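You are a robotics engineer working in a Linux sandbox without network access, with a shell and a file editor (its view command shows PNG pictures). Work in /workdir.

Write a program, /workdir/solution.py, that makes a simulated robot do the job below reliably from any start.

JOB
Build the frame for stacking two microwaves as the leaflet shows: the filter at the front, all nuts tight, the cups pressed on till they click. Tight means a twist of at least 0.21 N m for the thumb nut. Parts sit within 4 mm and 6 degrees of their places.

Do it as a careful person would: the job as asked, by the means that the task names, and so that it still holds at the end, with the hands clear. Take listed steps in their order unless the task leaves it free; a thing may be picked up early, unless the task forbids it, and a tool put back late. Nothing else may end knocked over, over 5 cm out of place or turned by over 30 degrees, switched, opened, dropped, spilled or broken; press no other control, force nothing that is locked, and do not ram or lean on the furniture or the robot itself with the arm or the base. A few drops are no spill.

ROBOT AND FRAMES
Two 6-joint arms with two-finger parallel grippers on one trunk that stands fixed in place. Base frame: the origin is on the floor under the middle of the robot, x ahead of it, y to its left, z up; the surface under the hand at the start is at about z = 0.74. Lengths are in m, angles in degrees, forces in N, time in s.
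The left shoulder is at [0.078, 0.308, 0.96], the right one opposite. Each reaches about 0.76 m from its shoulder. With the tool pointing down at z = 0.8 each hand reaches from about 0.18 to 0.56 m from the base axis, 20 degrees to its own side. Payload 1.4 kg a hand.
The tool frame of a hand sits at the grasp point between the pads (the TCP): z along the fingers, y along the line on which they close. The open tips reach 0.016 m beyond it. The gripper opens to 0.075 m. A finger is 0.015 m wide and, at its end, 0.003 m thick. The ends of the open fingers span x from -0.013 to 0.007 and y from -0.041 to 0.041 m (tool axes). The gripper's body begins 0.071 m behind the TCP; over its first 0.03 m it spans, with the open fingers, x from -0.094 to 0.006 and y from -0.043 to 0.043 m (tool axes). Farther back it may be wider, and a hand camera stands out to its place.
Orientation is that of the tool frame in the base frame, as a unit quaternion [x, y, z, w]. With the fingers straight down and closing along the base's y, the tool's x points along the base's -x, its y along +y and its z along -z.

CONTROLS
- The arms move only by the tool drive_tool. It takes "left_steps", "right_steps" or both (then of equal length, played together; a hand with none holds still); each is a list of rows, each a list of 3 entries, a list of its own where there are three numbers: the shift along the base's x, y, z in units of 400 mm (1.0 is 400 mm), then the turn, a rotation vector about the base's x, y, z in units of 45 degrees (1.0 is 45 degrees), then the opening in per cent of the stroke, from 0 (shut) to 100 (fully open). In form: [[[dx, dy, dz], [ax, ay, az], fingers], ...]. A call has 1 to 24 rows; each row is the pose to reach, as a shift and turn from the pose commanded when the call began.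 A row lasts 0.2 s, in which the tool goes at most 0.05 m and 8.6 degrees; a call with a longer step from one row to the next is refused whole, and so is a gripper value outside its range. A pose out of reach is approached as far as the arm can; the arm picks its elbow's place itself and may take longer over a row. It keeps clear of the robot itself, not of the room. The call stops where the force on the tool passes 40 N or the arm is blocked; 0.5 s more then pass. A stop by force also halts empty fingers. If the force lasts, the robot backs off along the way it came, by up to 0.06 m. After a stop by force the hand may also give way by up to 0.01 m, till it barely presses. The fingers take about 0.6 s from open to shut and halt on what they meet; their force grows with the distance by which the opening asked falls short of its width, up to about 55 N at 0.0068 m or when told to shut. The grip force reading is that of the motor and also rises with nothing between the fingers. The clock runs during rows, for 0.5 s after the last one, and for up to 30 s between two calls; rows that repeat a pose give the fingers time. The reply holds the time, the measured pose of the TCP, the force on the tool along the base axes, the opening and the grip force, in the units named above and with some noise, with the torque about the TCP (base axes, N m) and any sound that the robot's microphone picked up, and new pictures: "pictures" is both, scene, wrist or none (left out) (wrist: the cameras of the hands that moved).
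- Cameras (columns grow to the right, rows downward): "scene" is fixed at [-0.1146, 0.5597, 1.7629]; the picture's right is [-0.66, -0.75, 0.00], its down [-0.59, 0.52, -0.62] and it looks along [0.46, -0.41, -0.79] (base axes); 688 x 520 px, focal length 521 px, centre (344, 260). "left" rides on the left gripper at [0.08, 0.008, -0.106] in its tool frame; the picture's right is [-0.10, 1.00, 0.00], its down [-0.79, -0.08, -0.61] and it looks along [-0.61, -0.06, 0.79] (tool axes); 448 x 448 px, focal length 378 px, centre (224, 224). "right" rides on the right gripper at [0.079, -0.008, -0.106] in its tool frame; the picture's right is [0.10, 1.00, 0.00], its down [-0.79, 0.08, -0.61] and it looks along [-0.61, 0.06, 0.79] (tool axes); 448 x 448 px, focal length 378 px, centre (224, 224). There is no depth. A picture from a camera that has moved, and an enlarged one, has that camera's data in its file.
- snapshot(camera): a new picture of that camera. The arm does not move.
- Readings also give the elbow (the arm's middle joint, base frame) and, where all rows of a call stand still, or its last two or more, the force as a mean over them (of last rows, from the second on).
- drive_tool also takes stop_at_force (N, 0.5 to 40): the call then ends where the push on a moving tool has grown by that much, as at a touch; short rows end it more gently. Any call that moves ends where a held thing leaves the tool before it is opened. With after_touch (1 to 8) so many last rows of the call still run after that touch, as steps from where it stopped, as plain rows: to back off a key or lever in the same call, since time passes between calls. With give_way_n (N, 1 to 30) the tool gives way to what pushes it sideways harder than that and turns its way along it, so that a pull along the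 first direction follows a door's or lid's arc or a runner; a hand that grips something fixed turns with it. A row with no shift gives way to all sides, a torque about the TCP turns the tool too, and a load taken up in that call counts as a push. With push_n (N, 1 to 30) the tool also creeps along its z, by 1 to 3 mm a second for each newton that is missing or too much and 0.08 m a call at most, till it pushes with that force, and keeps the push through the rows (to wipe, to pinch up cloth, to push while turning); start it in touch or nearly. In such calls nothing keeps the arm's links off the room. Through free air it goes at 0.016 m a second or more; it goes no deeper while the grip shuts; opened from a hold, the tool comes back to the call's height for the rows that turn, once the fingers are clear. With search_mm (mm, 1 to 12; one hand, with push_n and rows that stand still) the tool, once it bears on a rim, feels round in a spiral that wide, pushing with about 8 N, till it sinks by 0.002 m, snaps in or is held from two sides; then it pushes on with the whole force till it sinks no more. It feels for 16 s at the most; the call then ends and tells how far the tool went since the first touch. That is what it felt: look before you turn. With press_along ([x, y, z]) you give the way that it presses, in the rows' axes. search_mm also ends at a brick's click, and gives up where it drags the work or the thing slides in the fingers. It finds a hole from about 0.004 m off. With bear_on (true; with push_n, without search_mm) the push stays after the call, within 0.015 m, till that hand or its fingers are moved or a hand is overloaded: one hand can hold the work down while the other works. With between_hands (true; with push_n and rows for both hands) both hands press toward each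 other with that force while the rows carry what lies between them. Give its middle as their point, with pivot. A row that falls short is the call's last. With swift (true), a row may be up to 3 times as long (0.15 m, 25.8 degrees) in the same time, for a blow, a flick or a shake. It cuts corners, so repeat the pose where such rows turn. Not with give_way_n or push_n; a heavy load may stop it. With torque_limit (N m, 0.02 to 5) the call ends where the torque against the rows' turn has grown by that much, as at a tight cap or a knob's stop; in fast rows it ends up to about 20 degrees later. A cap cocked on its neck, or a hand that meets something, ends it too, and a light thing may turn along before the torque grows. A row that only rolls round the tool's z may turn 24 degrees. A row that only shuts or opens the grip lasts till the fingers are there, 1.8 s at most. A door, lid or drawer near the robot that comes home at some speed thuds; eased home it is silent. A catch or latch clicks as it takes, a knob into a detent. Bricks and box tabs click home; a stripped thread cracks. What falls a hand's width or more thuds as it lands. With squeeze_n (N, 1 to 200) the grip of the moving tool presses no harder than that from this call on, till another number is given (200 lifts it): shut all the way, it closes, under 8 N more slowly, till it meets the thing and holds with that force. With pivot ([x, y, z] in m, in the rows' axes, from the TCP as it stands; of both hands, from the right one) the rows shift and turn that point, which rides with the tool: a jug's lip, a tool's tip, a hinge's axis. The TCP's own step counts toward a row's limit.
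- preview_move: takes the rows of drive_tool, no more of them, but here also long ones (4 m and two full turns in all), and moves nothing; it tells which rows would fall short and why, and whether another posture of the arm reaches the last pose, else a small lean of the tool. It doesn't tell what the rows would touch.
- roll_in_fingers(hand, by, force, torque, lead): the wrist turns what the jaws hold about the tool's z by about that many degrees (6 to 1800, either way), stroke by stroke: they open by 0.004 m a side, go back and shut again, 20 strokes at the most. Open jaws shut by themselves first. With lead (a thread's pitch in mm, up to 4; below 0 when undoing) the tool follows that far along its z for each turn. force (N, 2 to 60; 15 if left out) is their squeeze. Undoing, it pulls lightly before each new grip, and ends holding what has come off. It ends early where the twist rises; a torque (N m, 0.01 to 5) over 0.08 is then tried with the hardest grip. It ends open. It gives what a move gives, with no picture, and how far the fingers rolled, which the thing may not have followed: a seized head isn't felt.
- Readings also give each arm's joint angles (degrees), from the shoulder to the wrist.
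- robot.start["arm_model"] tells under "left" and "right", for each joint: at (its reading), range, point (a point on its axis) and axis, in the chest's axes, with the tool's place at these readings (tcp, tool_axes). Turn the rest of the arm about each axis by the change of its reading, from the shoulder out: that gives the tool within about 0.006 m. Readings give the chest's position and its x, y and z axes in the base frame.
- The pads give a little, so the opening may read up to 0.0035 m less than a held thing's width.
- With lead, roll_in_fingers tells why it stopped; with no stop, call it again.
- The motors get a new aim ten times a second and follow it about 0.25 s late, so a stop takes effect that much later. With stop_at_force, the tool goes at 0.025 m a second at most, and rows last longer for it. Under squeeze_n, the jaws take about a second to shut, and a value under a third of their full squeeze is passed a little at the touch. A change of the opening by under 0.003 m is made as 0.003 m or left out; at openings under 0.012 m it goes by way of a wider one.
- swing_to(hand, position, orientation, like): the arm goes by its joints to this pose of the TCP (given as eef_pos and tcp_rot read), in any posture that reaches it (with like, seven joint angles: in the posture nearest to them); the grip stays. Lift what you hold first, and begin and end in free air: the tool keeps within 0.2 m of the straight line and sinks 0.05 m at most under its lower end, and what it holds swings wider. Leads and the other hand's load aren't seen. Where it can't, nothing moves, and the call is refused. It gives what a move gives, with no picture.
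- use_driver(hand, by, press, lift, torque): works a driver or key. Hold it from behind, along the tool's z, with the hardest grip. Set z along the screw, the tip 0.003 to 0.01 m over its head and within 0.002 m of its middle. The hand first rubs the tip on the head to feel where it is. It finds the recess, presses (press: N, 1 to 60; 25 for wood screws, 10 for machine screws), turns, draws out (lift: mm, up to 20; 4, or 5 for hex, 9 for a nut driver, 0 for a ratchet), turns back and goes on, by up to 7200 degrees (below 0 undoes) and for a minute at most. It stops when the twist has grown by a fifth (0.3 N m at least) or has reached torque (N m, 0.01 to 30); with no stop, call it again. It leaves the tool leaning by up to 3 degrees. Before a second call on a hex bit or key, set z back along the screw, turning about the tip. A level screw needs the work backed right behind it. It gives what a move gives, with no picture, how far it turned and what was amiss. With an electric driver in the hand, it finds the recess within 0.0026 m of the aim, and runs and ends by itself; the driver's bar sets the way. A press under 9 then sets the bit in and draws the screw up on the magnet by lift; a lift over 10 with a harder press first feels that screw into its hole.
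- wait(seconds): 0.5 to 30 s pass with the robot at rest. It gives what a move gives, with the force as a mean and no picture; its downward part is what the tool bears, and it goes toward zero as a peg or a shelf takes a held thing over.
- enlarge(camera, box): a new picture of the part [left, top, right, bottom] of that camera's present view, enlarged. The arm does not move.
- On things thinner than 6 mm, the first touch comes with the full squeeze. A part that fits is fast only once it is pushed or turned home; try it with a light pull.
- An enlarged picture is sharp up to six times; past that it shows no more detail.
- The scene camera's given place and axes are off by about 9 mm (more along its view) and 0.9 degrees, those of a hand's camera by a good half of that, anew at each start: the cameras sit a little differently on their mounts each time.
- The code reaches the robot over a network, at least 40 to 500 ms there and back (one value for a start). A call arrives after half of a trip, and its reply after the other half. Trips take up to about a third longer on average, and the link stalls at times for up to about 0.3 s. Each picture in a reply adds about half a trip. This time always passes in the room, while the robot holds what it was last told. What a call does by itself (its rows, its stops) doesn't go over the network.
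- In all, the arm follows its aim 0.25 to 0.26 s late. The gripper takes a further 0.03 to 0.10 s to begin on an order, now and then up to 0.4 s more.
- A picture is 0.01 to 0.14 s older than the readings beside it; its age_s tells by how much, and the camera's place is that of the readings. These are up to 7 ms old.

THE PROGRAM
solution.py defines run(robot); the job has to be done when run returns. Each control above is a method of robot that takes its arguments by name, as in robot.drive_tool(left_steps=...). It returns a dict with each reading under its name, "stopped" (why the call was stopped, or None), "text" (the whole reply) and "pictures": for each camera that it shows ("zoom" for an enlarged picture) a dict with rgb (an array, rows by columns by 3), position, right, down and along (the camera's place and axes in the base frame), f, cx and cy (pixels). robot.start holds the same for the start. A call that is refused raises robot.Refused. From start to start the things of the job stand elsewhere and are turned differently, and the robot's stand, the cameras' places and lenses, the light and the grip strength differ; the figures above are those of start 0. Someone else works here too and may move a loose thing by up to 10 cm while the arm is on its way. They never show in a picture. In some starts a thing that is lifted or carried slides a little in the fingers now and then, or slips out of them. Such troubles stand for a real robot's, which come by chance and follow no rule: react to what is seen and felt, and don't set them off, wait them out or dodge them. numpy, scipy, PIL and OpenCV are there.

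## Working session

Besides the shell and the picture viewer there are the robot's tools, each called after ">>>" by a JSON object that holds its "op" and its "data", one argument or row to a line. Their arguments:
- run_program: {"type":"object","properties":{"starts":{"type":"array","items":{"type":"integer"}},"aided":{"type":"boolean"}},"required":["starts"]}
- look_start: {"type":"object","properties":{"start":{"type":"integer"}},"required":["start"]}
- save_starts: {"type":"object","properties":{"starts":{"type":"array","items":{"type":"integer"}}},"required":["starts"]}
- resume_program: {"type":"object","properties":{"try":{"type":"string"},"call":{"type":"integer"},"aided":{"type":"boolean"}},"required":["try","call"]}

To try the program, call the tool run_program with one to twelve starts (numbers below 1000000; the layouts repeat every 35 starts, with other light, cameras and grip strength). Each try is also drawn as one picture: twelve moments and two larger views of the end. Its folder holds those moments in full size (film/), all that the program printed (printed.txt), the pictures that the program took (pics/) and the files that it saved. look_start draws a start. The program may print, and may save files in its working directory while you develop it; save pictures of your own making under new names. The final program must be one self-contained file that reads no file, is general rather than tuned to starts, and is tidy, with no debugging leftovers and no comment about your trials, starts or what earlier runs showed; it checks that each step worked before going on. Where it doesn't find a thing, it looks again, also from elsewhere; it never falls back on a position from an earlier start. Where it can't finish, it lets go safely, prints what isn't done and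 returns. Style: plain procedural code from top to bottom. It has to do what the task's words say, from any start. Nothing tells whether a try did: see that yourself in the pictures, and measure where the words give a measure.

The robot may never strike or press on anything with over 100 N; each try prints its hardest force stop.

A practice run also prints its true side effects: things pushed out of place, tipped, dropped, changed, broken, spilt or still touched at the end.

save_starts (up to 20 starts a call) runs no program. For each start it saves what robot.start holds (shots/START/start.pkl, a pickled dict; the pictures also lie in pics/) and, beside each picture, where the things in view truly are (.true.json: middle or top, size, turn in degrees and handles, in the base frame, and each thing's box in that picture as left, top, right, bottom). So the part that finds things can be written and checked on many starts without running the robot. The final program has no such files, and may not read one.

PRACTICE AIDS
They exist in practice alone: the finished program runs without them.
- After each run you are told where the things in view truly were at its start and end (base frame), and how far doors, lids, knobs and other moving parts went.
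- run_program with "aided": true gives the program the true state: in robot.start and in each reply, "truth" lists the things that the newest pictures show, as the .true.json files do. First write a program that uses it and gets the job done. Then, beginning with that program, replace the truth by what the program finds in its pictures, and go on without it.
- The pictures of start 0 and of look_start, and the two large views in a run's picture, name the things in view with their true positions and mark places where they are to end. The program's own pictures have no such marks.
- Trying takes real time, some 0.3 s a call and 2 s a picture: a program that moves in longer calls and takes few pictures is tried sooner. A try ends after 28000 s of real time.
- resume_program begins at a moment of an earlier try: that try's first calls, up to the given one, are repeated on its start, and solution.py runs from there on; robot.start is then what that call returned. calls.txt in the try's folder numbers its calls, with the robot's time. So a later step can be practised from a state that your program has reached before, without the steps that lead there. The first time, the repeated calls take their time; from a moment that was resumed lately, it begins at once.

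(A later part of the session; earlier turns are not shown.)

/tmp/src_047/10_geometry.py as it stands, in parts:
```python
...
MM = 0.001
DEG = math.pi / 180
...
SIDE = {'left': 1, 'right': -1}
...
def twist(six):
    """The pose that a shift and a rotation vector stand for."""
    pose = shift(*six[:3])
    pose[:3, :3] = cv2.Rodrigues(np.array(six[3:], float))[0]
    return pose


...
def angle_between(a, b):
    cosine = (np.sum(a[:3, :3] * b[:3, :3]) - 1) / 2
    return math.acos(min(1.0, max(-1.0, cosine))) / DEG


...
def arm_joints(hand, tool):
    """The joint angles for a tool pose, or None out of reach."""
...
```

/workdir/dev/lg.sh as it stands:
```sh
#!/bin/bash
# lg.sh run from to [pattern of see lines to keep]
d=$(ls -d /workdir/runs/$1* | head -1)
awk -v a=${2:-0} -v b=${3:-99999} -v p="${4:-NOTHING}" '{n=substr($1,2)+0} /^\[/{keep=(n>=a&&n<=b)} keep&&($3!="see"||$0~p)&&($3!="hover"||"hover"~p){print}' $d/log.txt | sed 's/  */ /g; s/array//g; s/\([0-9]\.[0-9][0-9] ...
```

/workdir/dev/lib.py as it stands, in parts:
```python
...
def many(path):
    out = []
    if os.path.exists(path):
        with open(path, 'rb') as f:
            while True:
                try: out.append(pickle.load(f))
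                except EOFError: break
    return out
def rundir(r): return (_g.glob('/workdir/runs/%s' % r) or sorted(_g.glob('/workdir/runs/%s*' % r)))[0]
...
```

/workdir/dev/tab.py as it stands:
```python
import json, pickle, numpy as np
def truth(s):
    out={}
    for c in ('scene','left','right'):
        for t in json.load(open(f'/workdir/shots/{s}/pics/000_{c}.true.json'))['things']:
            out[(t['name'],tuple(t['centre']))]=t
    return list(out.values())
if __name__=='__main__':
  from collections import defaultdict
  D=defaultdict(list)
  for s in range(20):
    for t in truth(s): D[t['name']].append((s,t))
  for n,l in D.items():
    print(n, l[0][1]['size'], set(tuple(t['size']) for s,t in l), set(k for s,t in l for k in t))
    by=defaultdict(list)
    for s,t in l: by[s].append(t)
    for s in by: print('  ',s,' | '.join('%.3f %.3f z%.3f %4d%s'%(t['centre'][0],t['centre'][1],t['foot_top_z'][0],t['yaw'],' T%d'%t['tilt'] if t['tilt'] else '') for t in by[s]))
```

```bash
cd /workdir; cat src/60_* ; sed -n 1,185p src/45_*
```

```text
# ---------------------------------------------------------------- finding the plate and calibrating

# Point of the plate, distance, yaw, tilt and sideways tilt of the left hand's views of it.
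PLATE_VIEWS = [((-0.09, 0.03), 0.36, -50, -10, 0), ((-0.1, 0.17), 0.27, -10, -20, 0), ((-0.1, 0.15), 0.3, -100, -15, 0),
               ((0.1, 0.18), 0.3, -50, 0, 0), ((0.12, 0.2), 0.28, 15, 15, 0), ((0.1, 0.2), 0.3, -10, 0, 25),
               ((-0.09, 0.17), 0.27, 45, -10, 0), ((0.0, 0.15), 0.33, -20, 0, -25), ((-0.1, -0.12), 0.33, -75, 20, 0)]


def label_in(view):
    """The plate's pose in the room as its red label gives it, or None."""
    mask = cv2.morphologyEx(np.uint8(colour_mask(view, 'red')), cv2.MORPH_CLOSE, np.ones((9, 9), np.uint8))
    for contour in cv2.findContours(mask, cv2.RETR_EXTERNAL, cv2.CHAIN_APPROX_NONE)[0]:
        points = on_level(view, contour[:, 0] + 0.5, TABLE + 3 * MM)
        (x, y), (narrow, wide), angle = cv2.minAreaRect(np.float32(points[:, :2]))
        if narrow > wide:
            narrow, wide, angle = wide, narrow, angle + 90
        pose = shift(x, y, TABLE) @ turn(2, (angle + 90) % 180 - 90) @ shift(0.09)
        near = np.linalg.norm((pose - where('plate'))[:2, 3]) < 0.06 + 3 * math.sqrt(doubt('plate', None)[0, 0])
        if 0.03 < narrow < 0.055 and 0.115 < wide < 0.17 and near and cv2.contourArea(contour) > 3000:
            return pose
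    return None


def calibrate(robot):
    """Finds the plate, and the errors of both arms and cameras from views of it."""
    prior = (FILTER['cov'].copy(), {name: body['pose'] for name, body in BODY.items()},
             {hand: arm['terms'].copy() for hand, arm in ARM.items()})
    sightings = []

    def note(hand, fit):
        sightings.append((hand, {key: ARM[hand][key] for key in POSTURE}, fit))
        adjust(prior, sightings)

    for hand, s in SIDE.items():
        park(robot, OTHER[hand])
        for x, y in ((0.34, 0), (0.3, 0.12), (0.3, -0.12), (0.42, 0.1), (0.42, -0.1)):
            target = moved(where('plate'), (-0.09, 0, 0)) if sightings else (x, y, TABLE)
            view = look(robot, hand, target, 0.36, -50 * s, -10)
            pose = view and label_in(view)
            if pose is not None:
                label = adjoint(shift(-0.09))
                note(hand, dict(pose=inverse(where(view['camera'])) @ pose, pull=np.zeros(6),
                                information=np.linalg.inv(label @ spread(4, 4, 15, 30, 30, 2.5) @ label.T)))
                break
        if not sightings:
            raise Setback('the plate is not to be seen')
        seen = 0
        for number, ((x, y), distance, yaw, tilt, side) in enumerate(PLATE_VIEWS * 2):
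            if number:
                view = look(robot, hand, moved(where('plate'), (x, s * y, 0.01)), distance, s * yaw, tilt, s * side)
            fit = view and match(view, 'plate')
            dbg_sight(view, 'plate', fit, fit and fit['support'] > 0.78)  #dbg
            if fit and fit['support'] > 0.78:
                note(hand, fit)
                seen += 1
            if seen >= 7 and number >= len(PLATE_VIEWS) - 1:
                break
        if seen < 4:
            raise Setback('the %s hand cannot make out the plate' % hand)


# ---------------------------------------------------------------- looking over the table

# Point beside the plate, yaw and tilt of the left hand's views of its side of the table.
TABLE_VIEWS = [((-0.2, 0.38), 25, -20), ((-0.2, 0.62), 40, -20), ((0.02, 0.62), 30, -20), ((0.0, 0.4), 80, 0),
               ((0.22, 0.52), 15, -10), ((0.22, 0.28), 0, -10), ((0.22, 0.1), -15, 0), ((-0.22, 0.1), -100, -10)]
# Where to begin the search for a long part: its place beside the plate, and the reach of the search.
LONG_PARTS = {'rail': (shift(0, 0.32), (0.22, 0.08, 25)), 'short vent': (shift(0, 0.075), (0.08, 0.02, 6)),
              'long vent': (shift(0.23) @ turn(2, 90), (0.2, 0.08, 25)),
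              'filter': (shift(-0.22) @ turn(2, 90), (0.2, 0.08, 25))}


def views_of_table(robot, hand, scatter=0.0):
    """Pictures of one side of the table, one after the other, from places that scatter by so much."""
    s = SIDE[hand]
    park(robot, OTHER[hand])
    for (x, y), yaw, tilt in TABLE_VIEWS:
        dx, dy, more_yaw = RANDOM.normal(0, (1, 1, 400)) * scatter
        view = look(robot, hand, moved(where('plate'), (x + dx, s * y + dy, 0)), 0.42, s * yaw + more_yaw, tilt)
        if view:
            review(view)
            yield view


def enter_long(evidence, kind, near, reach, rests):
    """Enters the long part of this kind that the evidence shows near a place; gives its name or None."""
    near = shift(near[0, 3], near[1, 3], TABLE) @ turn(2, math.atan2(near[1, 0], near[0, 0]) / DEG)
    score, pose = max((long_guess(evidence, kind, rest, near, reach) for rest in rests), key=lambda guess: guess[0])
    dbg_log('long', kind, score, None if pose is None else pose[:3, 3])  #dbg
    if score < 0.08:
        return None
    name = new_name(kind)
    put_body(name, kind, None, pose, spread(6, 3, 3, 2, 0.7, 1))
    return name


def survey(robot):
    """Finds the parts that lie round the plate."""
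    evidence = [evidence_in(view) for hand in ('right', 'left') for view in views_of_table(robot, hand)]
    for s in (1, -1):
        place, reach = LONG_PARTS['rail']
        rail = enter_long(evidence, 'rail', where('plate') @ shift(y=s * place[1, 3]), reach, RESTS['rail'][:1])
        if rail:
            place, reach = LONG_PARTS['short vent']
            enter_long(evidence, 'short vent', where(rail) @ shift(y=s * place[1, 3]), reach, PANEL_RESTS[:1])
    for kind in ('long vent', 'filter'):
        place, reach = LONG_PARTS[kind]
        enter_long(evidence, kind, where('plate') @ place, reach, PANEL_RESTS[:1])


def look_from_shoulder(robot, hand, point, distance, name=None, more_yaw=0.0):
    """A picture of a point from the side on which the hand's shoulder lies."""
    x, y = point[0] - 0.06, point[1] - 0.3 * SIDE[hand]
    tilt = float(np.clip((math.hypot(x, y) - 0.5) * 100, -20, 20))
    return look(robot, hand, point, distance, math.atan2(y, x) / DEG + more_yaw, tilt, name=name)


def search_long(robot, kind, near, reach):
    """Looks for a long part round a place from several sides; gives its name or None."""
    evidence = []
    for hand in SIDE:
        if SIDE[hand] * near[1, 3] > -0.2:
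            park(robot, OTHER[hand])
            for along, more_yaw in ((-0.3, -30), (0.3, 30), (0, 0)):
                point = moved(near, (along * SHAPE[kind]['size'], 0, 0))
                view = look_from_shoulder(robot, hand, (*point[:2], TABLE), 0.42, more_yaw=more_yaw)
                if view:
                    evidence.append(evidence_in(view))
    return enter_long(evidence, kind, near, reach, RESTS[kind])


# ---------------------------------------------------------------- finding the small parts by their colour

COLOUR = {'pillar': 'blue', 'nut': 'orange', 'cup': 'black', 'stop': 'red'}
# The ways in which each kind can rest on a level top, the usual one first.
PANEL_RESTS = [shift(z=0.032), shift(z=0.0015) @ turn(0, 90)]
RESTS = {
    'pillar': [shift(z=0.025), shift(z=0.02) @ turn(0, 90)],
    'nut': [shift(z=0.00725), shift(z=0.0145) @ turn(0, 90), shift(z=0.00725) @ turn(0, 180)],
    'cup': [shift(z=0.009), shift(z=0.02) @ turn(0, 90)],
    'stop': [shift(z=0.0245), shift(z=0.007) @ turn(1, 90), shift(z=0.018) @ turn(0, 90), shift(z=0.0245) @ turn(0, 180)],
    'rail': [shift(z=0.025), shift(z=0.005)], 'short vent': PANEL_RESTS, 'long vent': PANEL_RESTS, 'filter': PANEL_RESTS,
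}
COMPASS = ring(0, 0, 0, 1, 16)[:-1, :2]


def new_name(kind):
    return next('%s %d' % (kind, number) for number in range(1, 99) if '%s %d' % (kind, number) not in BODY)


def carried(poses, points):
    """The points as each of several poses places them."""
    return points @ poses[:, :3, :3].transpose(0, 2, 1) + poses[:, None, :3, 3]


def outlines(view, kind, poses):
    """For poses in the camera's frame: the pixel of the part's middle, and the steps from it to its outline."""
    pixels = project(view, carried(poses, SHAPE[kind]['corners']))
    rims = np.take_along_axis(pixels, np.argmax(pixels @ COMPASS.T, axis=1)[:, :, None], axis=1)
    middles = project(view, poses[:, None, :3, 3])
    return middles, np.concatenate([rims, (rims + np.roll(rims, 1, axis=1)) / 2], axis=1) - middles


def sample(image, pixels):
    return cv2.remap(image, np.float32(pixels - 0.5), None, cv2.INTER_LINEAR, borderMode=cv2.BORDER_REPLICATE)


def colour_share(view, name, pose, rings=(0.45, 0.8)):
    """How much of a part at this pose in the room shows its colour, and how much of it is in sight."""
    kind, camera = BODY[name]['kind'], where(view['camera'])
    local = inverse(camera) @ pose
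    middles, steps = outlines(view, kind, local[None])
    pixels = np.concatenate([middles + steps * share for share in rings], axis=1)
    points = np.c_[(pixels[0] - view['centre']) / view['f'], np.ones(pixels.shape[1])] * local[2, 3]
    seen = in_picture(view, points) & in_sight(view, moved(camera, points), name)
    return sample(colour_mask(view, COLOUR[kind]), pixels)[0][seen].sum() / max(seen.sum(), 1), seen.mean()


def rest_guesses(view, kind, pixels):
    """For each way of resting, the pose on the table whose outline best fits the colour round some pixels."""
    mask = cv2.GaussianBlur(colour_mask(view, COLOUR[kind]), (0, 0), 1.5)
    back, level, guesses = inverse(where(view['camera'])), TABLE + 0.004, []
    for rest in RESTS[kind]:
        places = on_level(view, pixels[RANDOM.integers(len(pixels), size=300)], level + rest[2, 3])
        tries = np.c_[places[:, :2], RANDOM.normal((level, 0, 0, 0), (0, 0.02, 0.02, 9), (300, 4))]
        for scatter in (1, 0.6, 0.35, 0.2):
            poses = np.tile(np.eye(4), (len(tries), 1, 1))
            poses[:, :3, :3] = Rotation.from_euler('ZYX', tries[:, :2:-1]).as_matrix()
            poses[:, :3, 3] = tries[:, :3]
            middles, steps = outlines(view, kind, back @ poses @ rest)
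            scores = sum(weight * sample(mask, middles + steps * share).mean(axis=1)
                         for share, weight in ((0.5, 0.3), (0.88, 0.7), (1.14, -0.6)))
            scores -= np.sum((tries[:, 3:5] / 0.9) ** 2, axis=1) + ((tries[:, 2] - level) / 0.05) ** 2
            order = np.argsort(-scores)
            tries = np.repeat(tries[order[:10]], 15, axis=0)
            tries[np.arange(150) % 15 > 0] += RANDOM.normal(0, (0.004, 0.004, 0.003, 0.1, 0.1, 0.3), (140, 6)) * scatter
        guesses.append((scores[order[0]] + 0.08 * (not guesses), poses[order[0]] @ rest))
    return sorted(guesses, key=lambda guess: -guess[0])


def enter_part(view, kind, pixels):
    """Fits a new part of this kind round some pixels, and enters it if it is borne out."""
    name, guesses, fits = new_name(kind), rest_guesses(view, kind, pixels), []
    for score, pose in guesses:
        if score > max(0.8 if kind == 'cup' else 0.55, guesses[0][0] - 0.2):
            put_body(name, kind, None, pose, spread(5, 5, 5, 8, 8, 8))
            fit = match(view, name, [pose], spread(1.5, 1.5, 1.5, 5, 5, 5))
            if fit:
                fits.append((fit['support'] + score, pose, fit))
    if fits:
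        _, pose, fit = max(fits, key=lambda entry: entry[0])
        put_body(name, kind, None, pose, spread(5, 5, 5, 8, 8, 8))
        pose = where(view['camera']) @ fit['pose']
        share, seen = colour_share(view, name, pose)
        beside = colour_share(view, name, pose, (1.2, 1.35))[0]
        found = fit['support'] > 0.6 and share > 0.8 and seen > 0.7 and beside < (0.25 if kind == 'cup' else 0.45)
        dbg_sight(view, name, dict(fit, note='new %s share %.2f seen %.2f beside %.2f' % (['%.2f' % g[0] for g in guesses], share, seen, beside)), found)  #dbg
        if found:
            fuse(name, view['camera'], fit['pose'], fit['information'], fit['pull'])
            return
    if name in BODY:
        forget(name)


def loose(kind):
    return [name for name, body in BODY.items() if body['kind'] == kind and body['parent'] is None]


def review(view, kinds=COLOUR):
    """Brings the loose small parts up to date: measures them, forgets those that are gone, enters new ones."""
    eye = where(view['camera'])[:3, 3]
    for kind in kinds:
        for name in loose(kind):
            if colour_share(view, name, where(name))[1] > 0.6:
                sight(view, name, support=0.45)
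                if colour_share(view, name, where(name))[0] < 0.7:
                    forget(name)
        pixels = np.argwhere(colour_mask(view, COLOUR[kind])[2::4, 2::4])[:, ::-1] * 4 + 2.5
        points = on_level(view, pixels, TABLE + 0.012)
        keep = (np.abs(points - (0.47, 0, TABLE)) < (0.37, 0.85, 1)).all(axis=1) & (np.linalg.norm(points - eye, axis=1) < 0.6)
        if kind == 'stop':
            keep &= (np.abs(moved(inverse(where('plate')), points)[:, :2] - (-0.09, 0)) > (0.036, 0.086)).any(axis=1)
        for _ in range(6):
            keep[keep] = in_sight(view, points[keep])
            if keep.sum() < 8 or not FILTER['free']:
                break
            gaps = np.linalg.norm(points[keep][::keep.sum() // 200 + 1, None] - points, axis=2)
            near = gaps[np.argmax((keep & (gaps < 0.015)).sum(axis=1) - 0.3 * (keep & (gaps < 0.05)).sum(axis=1))]
            if (keep & (near < 0.02)).sum() >= 6:
                enter_part(view, kind, pixels[keep & (near < 0.02)])
            keep &= near > 0.025


# ---------------------------------------------------------------- finding the rails and panels by their edges

def evidence_in(view):
    """What a view tells for and against edges, by direction and pixel, with its straight lines and dark places."""
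    grid = np.dstack(np.meshgrid(*map(np.arange, view['size']))) + np.float32(0.5)
    near = 1 / (1 + np.sum((edge_map(view) - grid) ** 2, axis=3, dtype=np.float32) / 6)
    coarse = grid[4::8, 4::8]
    clear = in_sight(view, on_level(view, coarse.reshape(-1, 2), TABLE + 0.04)).reshape(coarse.shape[:2])
    clear = cv2.erode(cv2.resize(np.float32(clear), view['size']), np.ones((7, 7)), borderValue=0)
    lines = cv2.HoughLinesP(view['contours'] * np.uint8(clear), 1, DEG / 2, 35, minLineLength=45, maxLineGap=4)
    return dict(edges=np.float16([(layer - cv2.blur(layer, (31, 31)) - 0.12) * clear for layer in near]),
                dark=(colour_mask(view, 'black') - 0.5) * clear, pose=where(view['camera']),
                lines=[[on_level(view, ends.reshape(2, 2) + 0.5, level) for level in (0, 1e-3)]
                       for ends in (lines if lines is not None else ())],
                **{key: view[key] for key in ('f', 'centre', 'size')})


def long_scores(seen, kind, rest, poses):
    """How well one view's evidence bears out a long part at each of some places."""
    form = SHAPE[kind]
    heights = moved(rest, form['points'])[:, 2]
    odds = np.random.default_rng(0).random(len(heights)) * np.bincount(form['groups'])[form['groups']] ** 0.4
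    pick = np.argsort(odds + 99 * (heights < heights.min() + MM / 2))[:200]
    local = inverse(seen['pose']) @ poses @ rest
    pixels = project(seen, carried(local, form['points'][pick]))
    steps = project(seen, carried(local, form['points'][pick] + form['tangents'][pick] * MM)) - pixels
    direction = np.round(np.arctan2(-steps[..., 0], steps[..., 1]) / math.pi * 12).astype(int) % 12
    column, row = np.moveaxis(np.clip(pixels, 0, seen['size'] - 1).astype(int), 2, 0)
    scores = seen['edges'][direction, row, column].mean(axis=1, dtype=float)
    if kind == 'filter':
        inside = project(seen, carried(local, block(np.linspace(-0.21, 0.21, 30), (0,), (-0.005, 0.018))))
        column, row = np.moveaxis(np.clip(inside, 0, seen['size'] - 1).astype(int), 2, 0)
        scores += 0.4 * seen['dark'][row, column].mean(axis=1)
    return scores


def long_guess(evidence, kind, rest, near, reach):
    """The best place for a long part within a reach (along, across, degrees) of a place, with its score."""
    corners = moved(rest, SHAPE[kind]['corners'][:8])
    offsets = block(np.arange(-0.6, 0.6, 0.008) * SHAPE[kind]['size'], np.unique(corners[:, 1]), (corners[:, 2].max(),))
    places = [np.zeros((0, 4, 4))]
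    for seen in evidence:
        poses = [np.zeros((0, 4, 4))]
        for low, high in seen['lines']:
            a, b = low + (high - low) * (TABLE + offsets[0, 2]) / 1e-3
            for flip in (0, 180):
                line = shift(*(a + b) / 2) @ turn(2, math.atan2(b[1] - a[1], b[0] - a[0]) / DEG + flip)
                if angle_between(line, near) < reach[2]:
                    centres = moved(line, -offsets)
                    centres = centres[(np.abs(moved(inverse(near), centres)[:, :2]) < reach[:2]).all(axis=1)]
                    poses.append(np.tile(line, (len(centres), 1, 1)))
                    poses[-1][:, :3, 3] = centres
        poses = np.concatenate(poses)
        places.append(poses[np.argsort(-long_scores(seen, kind, rest, poses))[:150]])
    places = np.concatenate(places)
    for scatter in (1, 0.7, 0.4, 0.3) if len(places) else ():
        scores = sum(long_scores(seen, kind, rest, places) for seen in evidence)
        best = places[np.argsort(-scores)[:20]]
        places = np.array([pose @ twist(RANDOM.normal(0, (0.003, 0.002, 0.001, 0, 0, 0.012)) * scatter * (i > 0))
                           for pose in best for i in range(15)])
    return (scores.max(), best[0] @ rest) if len(places) else (0.0, None)
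```

```bash
cd /workdir; python3 dev/sum.py 050 20; bash dev/lg.sh 050_start43 800 880
```

```text
050_start41 | 20 stop@936 2106s r2853 | 367 filter does not go in; 699 nut is not between fingers; 958 ALL DONE ...3
050_start42 | 20 stop@896 1930s r2677 | 960 ALL DONE ...1
050_start43 | 17 cup@824 1763s r2689 | 857 R:6 (right): arm was blocked (ha; 859 cup does not click; 868 R:6 (right): arm was blocked (ha; 870 cup does not click; 880 R:6 (right): arm was blocked (ha; 882 cup does not click; 890 R:6 (right): arm was blocked (ha; 892 cup does not click; 900 R:6 (right): arm was blocked (ha; 902 cup does not click; 912 R:6 (right): arm was blocked (ha; 914 cup does not click; 922 R:6 (right): arm was blocked (ha; 924 cup does not click; 933 R:6 (right): arm was blocked (ha; 935 cup does not click; 943 R:6 (right): arm was blocked (ha; 945 cup does not click; 953 R:6 (right): arm was blocked (ha; 955 cup does not click ...24
050_start44 | 20 stop@1051 2301s r3407 | 145 pillar in hand cannot be made out x3; 160 pillar is not where it was; 1054 stop is not where it was; 1078 ALL DONE ...4
050_start45 | 20 stop@977 2104s r3165 | 670 R:9 (right): force on tool passe; 670 hand is stopped at nut; 915 cup is not where it was; 987 stop is not between fingers; 993 stop is out of reach x4; 1011 stop is not where it was; 1023 R:20 (right): held thing left to; 1023 stop slipped out of fingers; 1098 stop cannot be taken so that it fits x2; 1165 FAILED T; RuntimeError: too many setbacks ...11
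050_start46 | 20 stop@973 2316s r3114 | 185 fingers do not get round long vent x6; 1001 ALL DONE ...2
050_start47 | 17 cup@864 1872s r2796 | 464 nut is not between fingers; 792 R:5 (left): held thing left tool; 792 cup slipped out of fingers; 890 cup does not sit in its place; 916 R:6 (right): arm was blocked (ha; 918 cup does not click; 926 R:6 (right): arm was blocked (ha; 928 cup does not click; 937 R:7 (right): arm was blocked (ha; 939 cup does not click; 947 R:7 (right): arm was blocked (ha; 949 cup does not click; 957 R:7 (right): arm was blocked (ha; 959 cup does not click; 970 R:7 (right): arm was blocked (ha; 972 cup does not click; 980 R:6 (right): arm was blocked (ha; 982 cup does not click; 990 R:6 (right): arm was blocked (ha; 992 cup does not click ...22
050_start48 | 20 stop@925 1980s r2944 | 971 ALL DONE ...1
050_start49 | 14 nut@707 1718s r2534 | 732 nut does not sit in its place; 739 R:6 (right): held thing left too; 739 nut slipped out of fingers; 813 no nut is to be found x9; 1347 FAILED T; RuntimeError: too many setbacks ...6
050_start50 | 20 stop@1081 2769s r3874 | 202 pillar does not go in x3; 471 filter is out of reach x3; 708 nut is not where it was; 1125 ALL DONE ...4
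050_start51 | 8 filter@303 658s r859 | 378 filter does not go in; 383 R:4 (left): force on tool passed; 397 R:8 (left): force on tool passed; 444 filter does not go in; 469 R:4 (left): force on tool passed; 503 filter does not go in; 527 R:3 (left): force on tool passed; 561 filter does not go in; 582 R:9 (left): force on tool passed; 585 R:2 (left): force on tool passed; 624 filter does not go in; 646 R:5 (left): force on tool passed; 693 filter does not go in; 714 R:7 (left): force on tool passed; 717 R:2 (left): force on tool passed; 758 filter does not go in; 779 R:8 (left): force on tool passed; 796 filter does not go in; 818 R:7 (left): force on tool passed; 864 filter does not go in ...24
050_start53 | 20 stop@904 1923s r2718 | 106 R:8 (left): held thing left tool; 106 pillar slipped out of fingers; 940 ALL DONE ...3
[800 1716s] at [[-7.0, -0.3, 4.8]] [ 1.2 -1.2 2.6]
[803 1726s] at [[-5.0, -0.8, 5.8]] [ 1.2 -0.6 0.7]
[805 1729s] at [[-2.2, 2.0, 14.9]] [ 0.7 -1.1 0.2]
[807 1734s] at [[1.0, -0.4, -0.3]] [0.5 0.3 3.6]
[812 1741s] SEATED? cup 4 True [[1.4, -0.8, -0.1]] 1.18
[818 1754s] press 6 [-1.2 -0.1 -1.3] [0.7 1. 5.6]
[819 1756s] press 13 [-1.3 0.2 -1.9] [-0.1 0.3 12.8]
[820 1757s] REPLY drive_tool None ['heard: snap']
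[820 1757s] press 18 [-2.1 1. -3.4] [-0.7 -0.3 16.5]
[823 1761s] SEATED? cup 4 True [[0.9, -0.6, 0.3]] 1.18
[824 1763s] CHECKPOINT 17 cup real 2689
[824 1763s] grasp cup 1 24 2.5 ('right', 'steep 38', 40, 'lean 0', ([-0., -0., 15.]), ([-12., 36., 118., -10., 99., 11.]))
[827 1770s] grasp cup 1 24 2.4 ('right', 'steep 38', 40, 'lean 0', ([ 0., 0., 15.]), ([-12., 36., 118., -9., 99., 11.]))
[831 1778s] closed cup 1 33.8 of 40.0 4.7 (-3.12 1.10 2.00 | -0.30 -0.02 -0.37)
[832 1780s] lifted [-2.11 0.38 -7.12] [6.03 0.35 0.57] [ 3.1 -0.7 -2.4]
[835 1785s] FOLLOW right 150.0 0.84 n 187 sur 1.7 (0.80 1.46 2.13 | 0.21 0.14 -0.40)
[837 1789s] at [[1.1, -0.0, 15.0]] [-0.2 -0.4 0.9]
[842 1802s] at [[1.8, 0.9, 4.8]] [1.2 0.6 1.2]
[843 1807s] at [[0.0, 0.5, 0.0]] [6.5 1.1 1.3]
[848 1814s] SEATED? cup 1 True [[1.1, -0.8, 0.6]] 0.42
[851 1819s] FOLLOW right 150.0 0.88 n 454 sur 2.9 (0.65 -1.57 1.06 | 0.17 -0.30 0.18)
[856 1830s] press 6 [ 2.3 -0.4 2.1] [ 0.5 -0.5 5.6]
[857 1832s] REPLY drive_tool stopped in row 6 (right hand): the arm was blocked (hand on something outside); the commanded pose is now the measured on
[857 1832s] press 13 [6.7 0.2 5.5] [1.3 0.2 0.2]
[859 1835s] SETBACK a cup does not click
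[867 1847s] press 6 [0.3 2.2 2.6] [-1.2 0.1 5.4]
[868 1850s] REPLY drive_tool stopped in row 6 (right hand): the arm was blocked (hand on something outside); the commanded pose is now the measured on
[868 1850s] press 13 [4.4 2.2 5.6] [ 0.4 0.4 -0.1]
[870 1852s] SETBACK a cup does not click
[874 1856s] FOLLOW right 150.0 0.87 n 359 sur 1.4 (2.08 -0.81 -0.73 | -0.09 -0.01 -0.35)
[879 1867s] press 6 [ 0.6 -1.1 3. ] [2.6 0.6 7. ]
[880 1869s] REPLY drive_tool stopped in row 6 (right hand): the arm was blocked (hand on something outside); the commanded pose is now the measured on
[880 1869s] press 13 [ 5.7 -0.2 6.8] [1.1 0.7 0.1]
```

```bash
cd /workdir; cat dev/calls.py; python3 dev/calls.py 050_start43 right 850 860; grep -n "^\[857" runs/050_start43/log.txt; ls runs/050_start43 | head -30; sed -n 855,860p runs/050_start43/calls.txt | cut -c1-900
```

```text
import sys
exec(open('/workdir/dev/lib.py').read())
run, hand, a, b = sys.argv[1], sys.argv[2], int(sys.argv[3]), int(sys.argv[4])
for c in many(rundir(run) + '/calls.pkl'):
    if a <= c['n'] <= b and c['control'] not in ('snapshot', 'enlarge'):
        A = c['arms'][hand]; d = untwist(inverse(A['command']) @ A['read'])
        print(c['n'], '%.0f' % c['t'], c['control'][:5], (A['read'][:3, 3] / MM).round(1), 'lag', ((A['read'][:3, 3] - A['command'][:3, 3]) / MM).round(1), (d[3:] / DEG).round(1), 'F', A['force'], 'T', A['torque'], 'o %.1f' % (A['opening'] / MM), A['squeeze'])
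850 1819 drive [ 647.  -183.1  845.3] lag [-11.3  -1.4 -34.3] [-2.1 -1.4 -1.9] F [-1.6  0.1 -2.2] T [-0.05, 0.0, -0.04] o 0.0 0.1
851 1819 drive [ 647.2 -183.1  845.5] lag [ -5.9   1.2 -16.7] [-0.1  2.6  0. ] F [-3.1  0.2 -2. ] T [-0.03, 0.03, -0.03] o 0.0 0.0
852 1822 drive [ 656.5 -183.3  840.8] lag [  3.4   1.  -21.4] [ 0.4 -0.1  0.1] F [ 1.  -0.1  1.3] T [0.03, 0.0, 0.01] o 0.0 0.0
853 1824 drive [ 651.8 -183.6  831.8] lag [-0.4  3.5  3.8] [-0.3 -0.3 -0.7] F [0.4 0.3 1.5] T [0.0, 0.06, 0.01] o 0.0 0.2
854 1826 drive [ 654.4 -183.   832.4] lag [ 4.8  3.4 10.2] [-0.3 -0.8 -0.4] F [-1.3 -0.5  0.8] T [-0.02, 0.04, 0.03] o 0.0 0.1
855 1828 drive [ 656.8 -183.1  827.7] lag [6.  2.2 4.4] [-0.1 -1.2 -0.5] F [-0.3  0.1  3.2] T [-0.05, 0.07, -0.01] o 0.0 0.0
856 1830 drive [ 655.7 -182.   826.3] lag [ 4.9  3.3 15. ] [-0.2 -0.7 -0.5] F [ 0.5 -0.5  5.6] T [0.04, 0.02, -0.03] o 0.0 0.1
857 1832 drive [ 659.9 -180.9  829.6] lag [35.3  8.5 45.5] [ 0.5 -8.8 -0.6] F [1.3 0.2 0.2] T [0.0, -0.09, -0.01] o 0.0 0.1
858 1833 drive [ 658.2 -181.2  828.7] lag [-1.7 -0.3 -0.9] [-0.2  0.5  0.1] F [-0.3  0.5  0.3] T [-0.02, -0.09, 0.01] o 0.0 0.1
859 1835 drive [ 651.6 -184.5  868.6] lag [-8.3 -3.6 39. ] [-0.1  2.4  0.4] F [ 1.2  0.7 -1.1] T [0.04, -0.05, 0.05] o 0.0 0.1
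860 1836 drive [ 651.6 -184.5  868.7] lag [ -8.6   0.3 -18.8] [-0.3  2.7  0.1] F [ 1.6  0.4 -2.2] T [0.02, -0.04, -0.01] o 0.0 0.0
1201:[857 1832s]   REPLY drive_tool stopped in row 6 (right hand): the arm was blocked (hand on something outside); the commanded pose is now the measured one ['stopped in row 6 (right hand): the arm was blocked (hand on something outside); the commanded pose is now the measured one']
1202:[857 1832s] press 13 [6.7 0.2 5.5] [1.3 0.2 0.2]
calls.pkl
calls.txt
ck
film
film.png
log.txt
pics
printed.txt
solution.py
v
855 1828.4 s drive_tool
856 1830.0 s drive_tool
857 1832.3 s drive_tool
858 1833.3 s drive_tool
859 1835.1 s drive_tool
860 1836.1 s drive_tool
```

```bash
cd /workdir; cat dev/lib.py | head -70; cat > dev/t43.py <<'E'
import sys
exec(open('/workdir/dev/lib.py').read())
run, hand, a, b = sys.argv[1], sys.argv[2], int(sys.argv[3]), int(sys.argv[4])
for c in many(rundir(run) + '/calls.pkl'):
    if a <= c['n'] <= b and c['control'] not in ('snapshot', 'enlarge'):
        A = c['arms'][hand]
        qc = arm_joints(hand, A['command'])
        print(c['n'], 'q', A['q'].round(1), 'cmd', None if qc is None else qc.round(1), 'F', A['force'])
E
python3 dev/t43.py 050_start43 right 850 860;  python3 dev/t43.py 050_start43 left 815 821
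```

```text
import glob as _g
exec(''.join(open(p).read() for p in sorted(_g.glob('/workdir/src/*.py'))) + open('/workdir/dev/harness.py').read())
def log(*a): print(*a)
def many(path):
    out = []
    if os.path.exists(path):
        with open(path, 'rb') as f:
            while True:
                try: out.append(pickle.load(f))
                except EOFError: break
    return out
def rundir(r): return (_g.glob('/workdir/runs/%s' % r) or sorted(_g.glob('/workdir/runs/%s*' % r)))[0]
def load_view(run, vid):
    d = pickle.load(open('%s/v/%04d.pkl' % (rundir(run), int(vid)), 'rb')); restore(d['state'])
    v = make_view(dict(rgb=cv2.imdecode(d['png'], 1), f=d['f'], cx=d['centre'][0], cy=d['centre'][1]), d['camera']); v['id'] = '%04d' % int(vid)
    return v
def view_ids(run): return sorted(int(os.path.basename(p)[:4]) for p in _g.glob(rundir(run) + '/v/*.pkl'))
def dots(img, U, col, sc, r=0.6):
    for u in U: cv2.circle(img, tuple(np.round((u * sc - 0.5) * 16).astype(int).tolist()), int(16 * r), col, -1, cv2.LINE_AA, 4)
def overlay(view, fits, sc=1.0):
    img = cv2.resize(np.ascontiguousarray(view['rgb']), None, fx=sc, fy=sc, interpolation=cv2.INTER_CUBIC if sc > 1 else cv2.INTER_AREA)
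    for f in fits:
        U = project(view, moved(f['pose'], f['dbg'][2])); g = f['dbg'][1]
        dots(img, U[g], (0, 255, 0) if f.get('found', True) else (255, 255, 0), sc); dots(img, U[~g], (255, 0, 255), sc)
    cv2.putText(img, view.get('id', ''), (2, 12), 0, 0.45, (255, 255, 0), 1)
    return img
def sheet(imgs, cols, out='/workdir/m.png'):
    h = max(i.shape[0] for i in imgs); w = max(i.shape[1] for i in imgs); cols = min(cols, len(imgs))
    W = np.zeros((h * ((len(imgs) + cols - 1) // cols), w * cols, 3), np.uint8)
    for k, i in enumerate(imgs): W[h * (k // cols):h * (k // cols) + i.shape[0], w * (k % cols):w * (k % cols) + i.shape[1]] = i
    cv2.imwrite(out, W[..., ::-1])
def dbg_sight(view, name, fit, found):
    if fit:
        view.setdefault('fits', []).append(dict(fit, found=found, name=name))
        if VERBOSE[0]: print('  see', view.get('id'), name, found, 'sup %.2f n %d sur %.1f' % (fit['support'], fit['count'], fit['surprise']), fmt(untwist(inverse(inverse(where(view['camera'])) @ where(name)) @ fit['pose'])), fit.get('note', ''))
def dbg_view(view): pass
def plot(series, w=440, h=300, title=''):
    img = np.full((h, w, 3), 255, np.uint8); X = np.concatenate([s[0] for s in series]); Y = np.concatenate([s[1] for s in series])
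    x0, x1, y0, y1 = X.min(), X.max() + 1e-9, Y.min(), Y.max() + 1e-9
    f = lambda x, y: (int(45 + (x - x0) / (x1 - x0) * (w - 55)), int(h - 20 - (y - y0) / (y1 - y0) * (h - 40)))
    for y in np.linspace(y0, y1, 5): cv2.line(img, f(x0, y), f(x1, y), (225, 225, 225)); cv2.putText(img, '%.2f' % y, (0, f(x0, y)[1] + 4), 0, 0.38, (0, 0, 0))
    for x in np.linspace(x0, x1, 5): cv2.line(img, f(x, y0), f(x, y1), (225, 225, 225)); cv2.putText(img, '%.2f' % x, (f(x, y0)[0] - 22, h - 4), 0, 0.38, (0, 0, 0))
    for s, c in zip(series, [(220, 0, 0), (0, 0, 220), (0, 150, 0), (200, 120, 0), (150, 0, 150), (0, 150, 150)] * 9):
        P = [f(x, y) for x, y in zip(s[0], s[1])]
        for p in P: cv2.circle(img, p, 2, c, -1)
        if len(s) > 2:
            for a, b in zip(P[:-1], P[1:]): cv2.line(img, a, b, c, 1, cv2.LINE_AA)
    cv2.putText(img, title, (50, 12), 0, 0.45, (0, 0, 0)); return img

VERBOSE = [True]
def replay_view(run, i):
    """Loads a view but keeps the present filter, taking over only the arms' postures."""
    keep = state(); v = load_view(run, i); post = {h: {k: ARM[h][k] for k in POSTURE + ('opening', 'read')} for h in ARM}; restore(keep)
    for h, arm in ARM.items():
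        k = np.exp(-np.linalg.norm(post[h]['q'] - arm['q']) / 40); w = slice(arm['columns'].stop - 6, arm['columns'].stop)
        FILTER['cov'][w] *= k; FILTER['cov'][:, w] *= k; FILTER['cov'][w, w] += np.diag(WANDER ** 2 * (1 - k ** 2)); arm['terms'][-6:] *= k; arm.update(post[h])
    return v
sys_path = __import__('sys').path; sys_path.insert(0, '/workdir/dev')
from tab import truth as start_truth
TRUE_NAME = {'pillar': 'corner pillar', 'nut': 'thumb nut', 'cup': 'foot cup', 'stop': 'rear stop', 'rail': 'top rail', 'short vent': 'short vent panel', 'long vent': 'long vent panel', 'filter': 'air filter', 'plate': 'stacking plate'}
850 q [10.9 57.1 55.5 30.9 87.3 -5.1] cmd [11.3 63.4 35.1 46.3 89.7 -2.9] F [-1.6  0.1 -2.2]
851 q [10.9 57.1 55.5 30.9 87.3 -5.1] cmd [10.6 55.2 56.5 29.2 86.9 -5.2] F [-3.1  0.2 -2. ]
852 q [10.7 57.2 57.7 25.8 87.4 -5. ] cmd [10.6 55.2 56.5 29.2 86.9 -5.2] F [ 1.  -0.1  1.3]
853 q [10.8 57.3 59.1 25.1 87.5 -4.9] cmd [10.5 57.7 59.1 25.  87.7 -4.5] F [0.4 0.3 1.5]
854 q [10.8 57.9 57.8 25.8 87.4 -4.6] cmd [10.6 57.8 60.  24.4 87.7 -4.3] F [-1.3 -0.5  0.8]
855 q [10.7 58.4 58.4 24.1 87.4 -4.6] cmd [10.6 58.  59.6 24.5 87.6 -4.3] F [-0.3  0.1  3.2]
856 q [10.8 58.7 57.8 24.9 87.4 -4.7] cmd [10.6 58.9 60.6 22.5 87.6 -4.3] F [ 0.5 -0.5  5.6]
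857 q [10.9 59.3 56.2 25.4 87.4 -4.7] cmd [10.7 61.  60.  28.7 87.6 -4.6] F [1.3 0.2 0.2]
858 q [10.9 59.3 56.2 25.9 87.4 -4.7] cmd [10.9 59.3 56.2 25.4 87.4 -4.7] F [-0.3  0.5  0.3]
859 q [10.7 57.4 49.7 36.2 87.4 -4.6] cmd [10.9 59.3 56.2 25.4 87.4 -4.7] F [ 1.2  0.7 -1.1]
860 q [10.7 57.4 49.7 36.2 87.4 -4.6] cmd [10.5 56.6 48.1 35.9 87.4 -4.7] F [ 1.6  0.4 -2.2]
815 q [ -4.    0.5 130.8  48.9  90.4  68.4] cmd [ -4.3   1.  130.6  48.7  89.9  68.8] F [-1.4 -0.4 -1. ]
816 q [ -3.6   3.7 133.9  42.7  90.3  68.8] cmd [ -4.3   1.  130.6  48.7  89.9  68.8] F [-0.1 -0.4  1.1]
817 q [ -3.4   5.6 135.3  39.5  90.3  69. ] cmd [ -3.5   4.  134.5  42.   89.9  69. ] F [0.5 0.9 3.6]
818 q [ -3.4   5.6 135.3  39.5  90.5  69. ] cmd [ -3.5   6.4 136.3  37.9  89.9  69. ] F [0.7 1.  5.6]
819 q [ -3.5   5.6 135.4  39.4  90.7  69.1] cmd [ -3.4   6.4 136.1  38.9  91.7  69.1] F [-0.1  0.3 12.8]
820 q [ -3.6   5.8 135.5  39.2  90.9  69.1] cmd [ -3.4   7.5 137.1  38.3  93.6  69.1] F [-0.7 -0.3 16.5]
821 q [ -3.5   5.7 135.4  39.3  90.6  69.2] cmd [ -3.4   8.4 137.8  37.7  94.7  69.1] F [ 0.  -0.1  0.9]
```

```bash
cd /workdir; for s in 41 42 44 45 46 48 50 53 43 47; do echo $s $(grep -E "CHECKPOINT (15|16|17|18) |press " runs/050_start$s/log.txt | sed -E 's/^\[([0-9]+) [0-9]+s\] +//; s/CHECKPOINT ([0-9]+).*/\n  C\1/; s/press ([0-9]+) \[[^]]*\] \[ *[-0-9.]+ +[-0-9.]+ +([-0-9.]+) *\]/\1:\2/' | tr '\n' ' ' | cut -c1-400); done
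```

```text
41 C15 6:3.3 13:11.9 18:16.8 21:18.6 C16 6:4.9 13:10.5 18:14.7 21:18.3 24:20.8 C17 6:6.6 13:12.5 18:17.1 C18 6:7.1 13:12.7 18:17.1 21:18.2
42 C15 6:6.5 13:12.9 18:17.9 C16 6:6.6 13:13.4 18:15.2 C17 6:7.2 13:12.4 18:17.8 C18 6:6.6 13:11.6 18:17. 21:19.1
44 C15 6:4.1 13:11.4 18:16.7 C16 6:4. 13:10.7 18:17.3 21:21.6 C17 6:7.2 13:11.8 18:16.7 C18 6:6.4 13:11.4 18:17. 21:18.5
45 C15 6:5.2 13:12.1 18:19. C16 6:6.1 13:13.3 18:16.4 C17 6:6.4 13:12.3 18:1.2 C18 6:4.7 13:11. 18:16.9
46 C15 6:6.1 13:12.2 18:16.8 C16 6:6. 13:12.3 18:16.7 C17 6:7.2 13:12.5 18:17.5 C18 6:4.8 13:12.4 18:14.
48 C15 6:4. 13:14.7 18:15.6 C16 6:4.8 13:10.9 18:15.1 21:19.2 C17 6:5.2 13:12.8 18:18.4 C18 6:5. 13:13.8 18:15.4
50 C15 6:5.9 13:13.2 18:17.6 C16 6:5.2 13:11.8 18:16.8 21:18. C17 6:5.6 13:12.9 18:17.3 C18 6:5.6 13:13. 18:16.9 21:18.9
53 C15 6:6.5 13:11.6 18:16.5 C16 6:7. 13:13.1 18:16.4 21:17.4 C17 6:6. 13:12.2 18:17.7 C18 6:9.8 13:15.1 18:18.8
43 C15 6:5.5 13:11. 18:0.1 C16 6:5.6 13:12.8 18:16.5 C17 6:5.6 13:0.2 6:5.4 13:-0.1 6:7. 13:0.1 6:6.4 13:0.6 6:6.2 13:0.8 6:7.3 13:0.8 6:5.5 13:0.8 6:5.8 13:0.1 6:5.8 13:1. 6:6.7 13:0.7 6:5.5 13:0.4
47 C15 6:6. 13:12.5 18:1.2 C16 6:4.9 13:10.4 18:15.2 21:18.9 C17 6:6.5 13:0.5 6:6.5 13:1. 6:6.2 13:0.6 6:6.3 13:-0.4 6:6.1 13:-0.8 6:5.1 13:0.3 6:6.2 13:0.3 6:6.4 13:0.
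```

```bash
cd /workdir; sed -n 1,80p dev/harness.py | cut -c1-220
```

```text
# ---- development harness
import os, pickle, time, json, copy, traceback
np.set_printoptions(precision=4, suppress=True, linewidth=220)
DBG = dict(n=0, t=0.0, view=None, views=0, calls=[], t0=time.time(), truth={})
def log(*a):
    with open('log.txt', 'a') as f: print('[%d %.0fs]' % (DBG['n'], DBG['t']), *a, file=f)
def fmt(six): return '(%s | %s)' % (' '.join('%.2f' % v for v in six[:3] / MM), ' '.join('%.2f' % v for v in six[3:] / DEG))
def state():
    n = max(b['columns'].stop for b in BODY.values())
    return copy.deepcopy(dict(BODY=BODY, ARM=ARM, cov=FILTER['cov'][:n, :n][np.triu_indices(n)], used=n, free=FILTER['free'], JOB=globals().get('JOB')))
def restore(s):
    s = copy.deepcopy(s); n = s['used']
    for t, k in ((BODY, 'BODY'), (ARM, 'ARM')): t.clear(); t.update(s[k])
    C = np.zeros((SIZE, SIZE)); C[np.triu_indices(n)] = s['cov']; C = C + C.T - np.diag(np.diag(C))
    for a in ARM.values(): a.setdefault('berth', 0.02)
    FILTER.clear(); FILTER.update(cov=C, free=s['free'])
    if s.get('JOB') is not None and 'JOB' in globals(): JOB.clear(); JOB.update(s['JOB'])
def dbg_call(control, arguments, reply):
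    DBG['n'] += 1; DBG['t'] = reply.get('t', DBG['t'])
    tr = reply.get('truth')
    if tr: DBG['truth'] = tr
    if 'left_eef_pos' in reply:
        rec = dict(n=DBG['n'], t=DBG['t'], control=control, args=arguments, text=reply['text'] if reply['stopped'] or control != 'wait' else '',
                   arms={h: dict(q=a['q'], read=a['read'], command=a['command'], force=a['force'], torque=reply[h + '_wrist_torque'], opening=a['opening'], squeeze=a['squeeze'], held=a['held']) for h, a in ARM.items()})
        with open('calls.pkl', 'ab') as f: pickle.dump(rec, f)
    odd = [l for l in reply['text'].split('\n') if not re_reading(l)]
    if reply.get('stopped') or (odd and control not in ('snapshot', 'enlarge', 'preview_move')): log('  REPLY', control, reply.get('stopped'), odd)
def re_reading(l): return not l.strip() or l.split(':')[0].strip() in ('t', 'chest position', 'chest axes', 'truth') or l.startswith(('left_', 'right_')) or 'joints allow a turn' in l or l.startswith('stops so far')
def dbg_view(view):
    if 'id' not in view:
        view['id'] = '%04d' % DBG['n']; os.makedirs('v', exist_ok=True)
        pickle.dump(dict(state=state(), truth=DBG['truth'], camera=view['camera'], f=view['f'], centre=view['centre'], png=cv2.imencode('.png', view['rgb'])[1]), open('v/%s.pkl' % view['id'], 'wb'))
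def dbg_sight(view, name, fit, found):
    dbg_view(view)
    if not fit: return
    d = untwist(inverse(inverse(where(view['camera'])) @ where(name)) @ fit['pose'])
    log('  see', view['id'], view['camera'][:5], name, 'OK ' if found else 'BAD', 'sup %.2f n %d sur %.1f' % (fit['support'], fit['count'], fit['surprise']), fmt(d), fit.get('note', ''))
    with open('v/%s.fit' % view['id'], 'ab') as f: pickle.dump(dict(name=name, kind=BODY[name]['kind'], found=found, **fit), f)
def checkpoint(robot, tag):
    call(robot, 'wait', seconds=0.5); os.makedirs('ck', exist_ok=True)
    pickle.dump(dict(state=state(), n=DBG['n'], t=DBG['t']), open('ck/%04d_t%d_%s.pkl' % (DBG['n'], round(DBG['t'] * 10), tag.replace(' ', '_')), 'wb')); log('CHECKPOINT', tag, 'real %.0f' % (time.time() - DBG['t0']))
def resumed(robot):
    if robot.start.get('t', 0) < 0.2: return False
    DBG['resumed'] = True
    import glob
    for f in sorted(glob.glob('/workdir/runs/*/ck/*.pkl'), reverse=True):
        if '_t%d_' % round(robot.start['t'] * 10) not in f and ('_t' in os.path.basename(f)[4:6] or not f.startswith('/workdir/runs/038')): continue
        c = pickle.load(open(f, 'rb'))
        if abs(c['t'] - robot.start['t']) > 0.3 or any(np.abs(a['read'][:3, 3] - robot.start[h + '_eef_pos']).max() > 0.003 for h, a in c['state']['ARM'].items()): continue
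        restore(c['state']); DBG['n'] = c['n']; DBG['t'] = c['t']; take_readings(robot.start)
        log('RESUMED', f, c['t'], robot.start['t']); return True
    raise RuntimeError('no checkpoint')
def truths(name, src=None):
    tr = DBG['truth'] if src is None else src
    tr = tr['things'] if isinstance(tr, dict) else tr
    return [t for t in tr if t['name'] == name]
def dbg_log(*a): log(*a)
def dbg_hover(hand, goal, off): log('   hover', (off / MM).round(1).tolist(), '%.2f' % angle_between(where(hand), goal))
def dbg_parts():
    log('PARTS', [len(loose(k)) for k in COLOUR], '; '.join('%s %s T%.0f' % (n, (where(n)[:3, 3] / MM).round().astype(int).tolist(), math.degrees(math.acos(min(1, where(n)[2, 2])))) for n in sorted(things())))
DBG['setbacks'] = 0; DBG['max_setbacks'] = 99
def dbg_setback():
    DBG['setbacks'] += 1
    if DBG['setbacks'] > DBG['max_setbacks']: raise RuntimeError('too many setbacks')
JOB = {}
DBG['max_setbacks'] = 10
_start_filter = start_filter
def start_filter(start):
    if start.get('t', 0) < 0.2: _start_filter(start)
_get_bearings = get_bearings
def get_bearings(robot):
    if not DBG.get('resumed'): _get_bearings(robot); dbg_parts()
```

```bash
cd /workdir; cat > dev/t44.py <<'E'
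import sys
exec(open('/workdir/dev/lib.py').read())
rows = []
for d in sorted(_g.glob('/workdir/runs/050*')):
    C = many(d + '/calls.pkl')
    for p, c in zip(C[:-1], C[1:]):
        if c['control'] != 'drive_tool': continue
        for hand in SIDE:
            st = c['args'].get(hand + '_steps')
            if not st: continue
            b = c['arms'][hand]['command']
            def pose(r):
                P = twist(np.r_[0, 0, 0, np.array(r[1]) * 45 * DEG]) @ b; P[:3, 3] = b[:3, 3] + np.array(r[0]) * 0.4; return P
            blocked = 'blocked' in c['text']
            if blocked:
                import re
                k = int(re.search(r'row (\d+)', c['text']).group(1)); P = pose(st[k - 1]); R = p['arms'][hand]['read']
            else:
                P = pose(st[-1]); R = c['arms'][hand]['read']; k = len(st)
                if c['text']: continue
            lag = np.linalg.norm(P[:3, 3] - R[:3, 3]) / MM
            qc = arm_joints(hand, P)
            if blocked or lag > 85:
                rows.append((lag, d[-2:], c['n'], blocked, k, len(st), round(angle_between(P, R), 1), (qc - arm_joints(hand, R)).round(1), c['arms'][hand]['force'], round(np.linalg.norm(P[:3,3]-b[:3,3])/MM)))
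for r in sorted(rows, key=lambda r: r[0]): print('%.0f' % r[0], *r[1:])
E
python3 dev/t44.py
```

```text
115 43 857 True 6 6 18.8 [ 0.   5.6  3.5  9.7  0.3 -0. ] [1.3 0.2 0.2] 62
115 43 868 True 6 6 18.9 [ 0.   5.6  3.5  9.8  0.3 -0. ] [ 0.4  0.4 -0.1] 63
116 43 900 True 6 6 19.0 [ 0.   5.6  3.5  9.9  0.3 -0. ] [2.3 0.2 0.8] 63
116 43 880 True 6 6 19.0 [ 0.   5.6  3.5 10.   0.3  0. ] [1.1 0.7 0.1] 63
116 43 890 True 6 6 19.0 [0.  5.6 3.5 9.9 0.3 0. ] [0.7 0.  0.6] 63
116 43 963 True 6 6 19.0 [ 0.   5.6  3.5  9.9  0.3 -0. ] [ 0.9 -0.2  0.4] 63
116 43 953 True 6 6 19.1 [ 0.   5.6  3.5 10.   0.3  0. ] [0.8 0.8 0.7] 63
116 43 943 True 6 6 19.1 [ 0.   5.6  3.5 10.   0.3  0. ] [1.2 0.3 1. ] 63
116 43 933 True 6 6 19.1 [ 0.   5.6  3.5 10.   0.2  0. ] [ 0.7 -0.2  0.1] 63
116 43 922 True 6 6 19.1 [ 0.   5.6  3.5 10.   0.3 -0. ] [ 1.2 -0.7  0.8] 63
117 43 912 True 6 6 19.2 [ 0.   5.6  3.5 10.1  0.3  0. ] [0.1 0.2 0.8] 64
129 47 990 True 6 6 21.0 [ 0.   5.9  3.7 11.3  0.1 -0. ] [3.3 1.3 0. ] 70
129 47 980 True 6 6 21.1 [ 0.   6.   3.7 11.4 -0.   0. ] [3.6 2.3 0.3] 70
130 47 926 True 6 6 21.2 [ 0.   6.   3.7 11.5 -0.   0. ] [3.8 0.8 1. ] 70
130 47 947 True 7 7 21.2 [ 0.   6.   3.7 11.5 -0.   0. ] [ 3.7  0.9 -0.4] 71
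131 47 970 True 7 7 21.3 [ 0.   6.   3.8 11.5 -0.   0. ] [3.6 0.7 0.3] 71
131 47 916 True 6 6 21.2 [ 0.   6.   3.8 11.5  0.1 -0. ] [4.6 1.1 0.5] 70
131 47 957 True 7 7 21.4 [ 0.   6.   3.8 11.6 -0.   0. ] [ 3.9 -0.4 -0.8] 71
132 47 937 True 7 7 21.4 [ 0.   6.   3.8 11.6 -0.  -0. ] [3.2 1.  0.6] 71
136 45 908 True 5 5 23.0 [-0.   7.4  4.6 11.1 -0.9  0. ] [ 3.  -0.3  1.2] 38
138 43 775 True 5 5 23.1 [ 0.   7.3  4.6 11.2 -0.2 -0. ] [ 1.7 -0.1  0.1] 40
141 47 825 True 5 5 23.2 [-0.   7.4  4.6 11.3  0.3  0. ] [-2.  -0.2  1.2] 41
```

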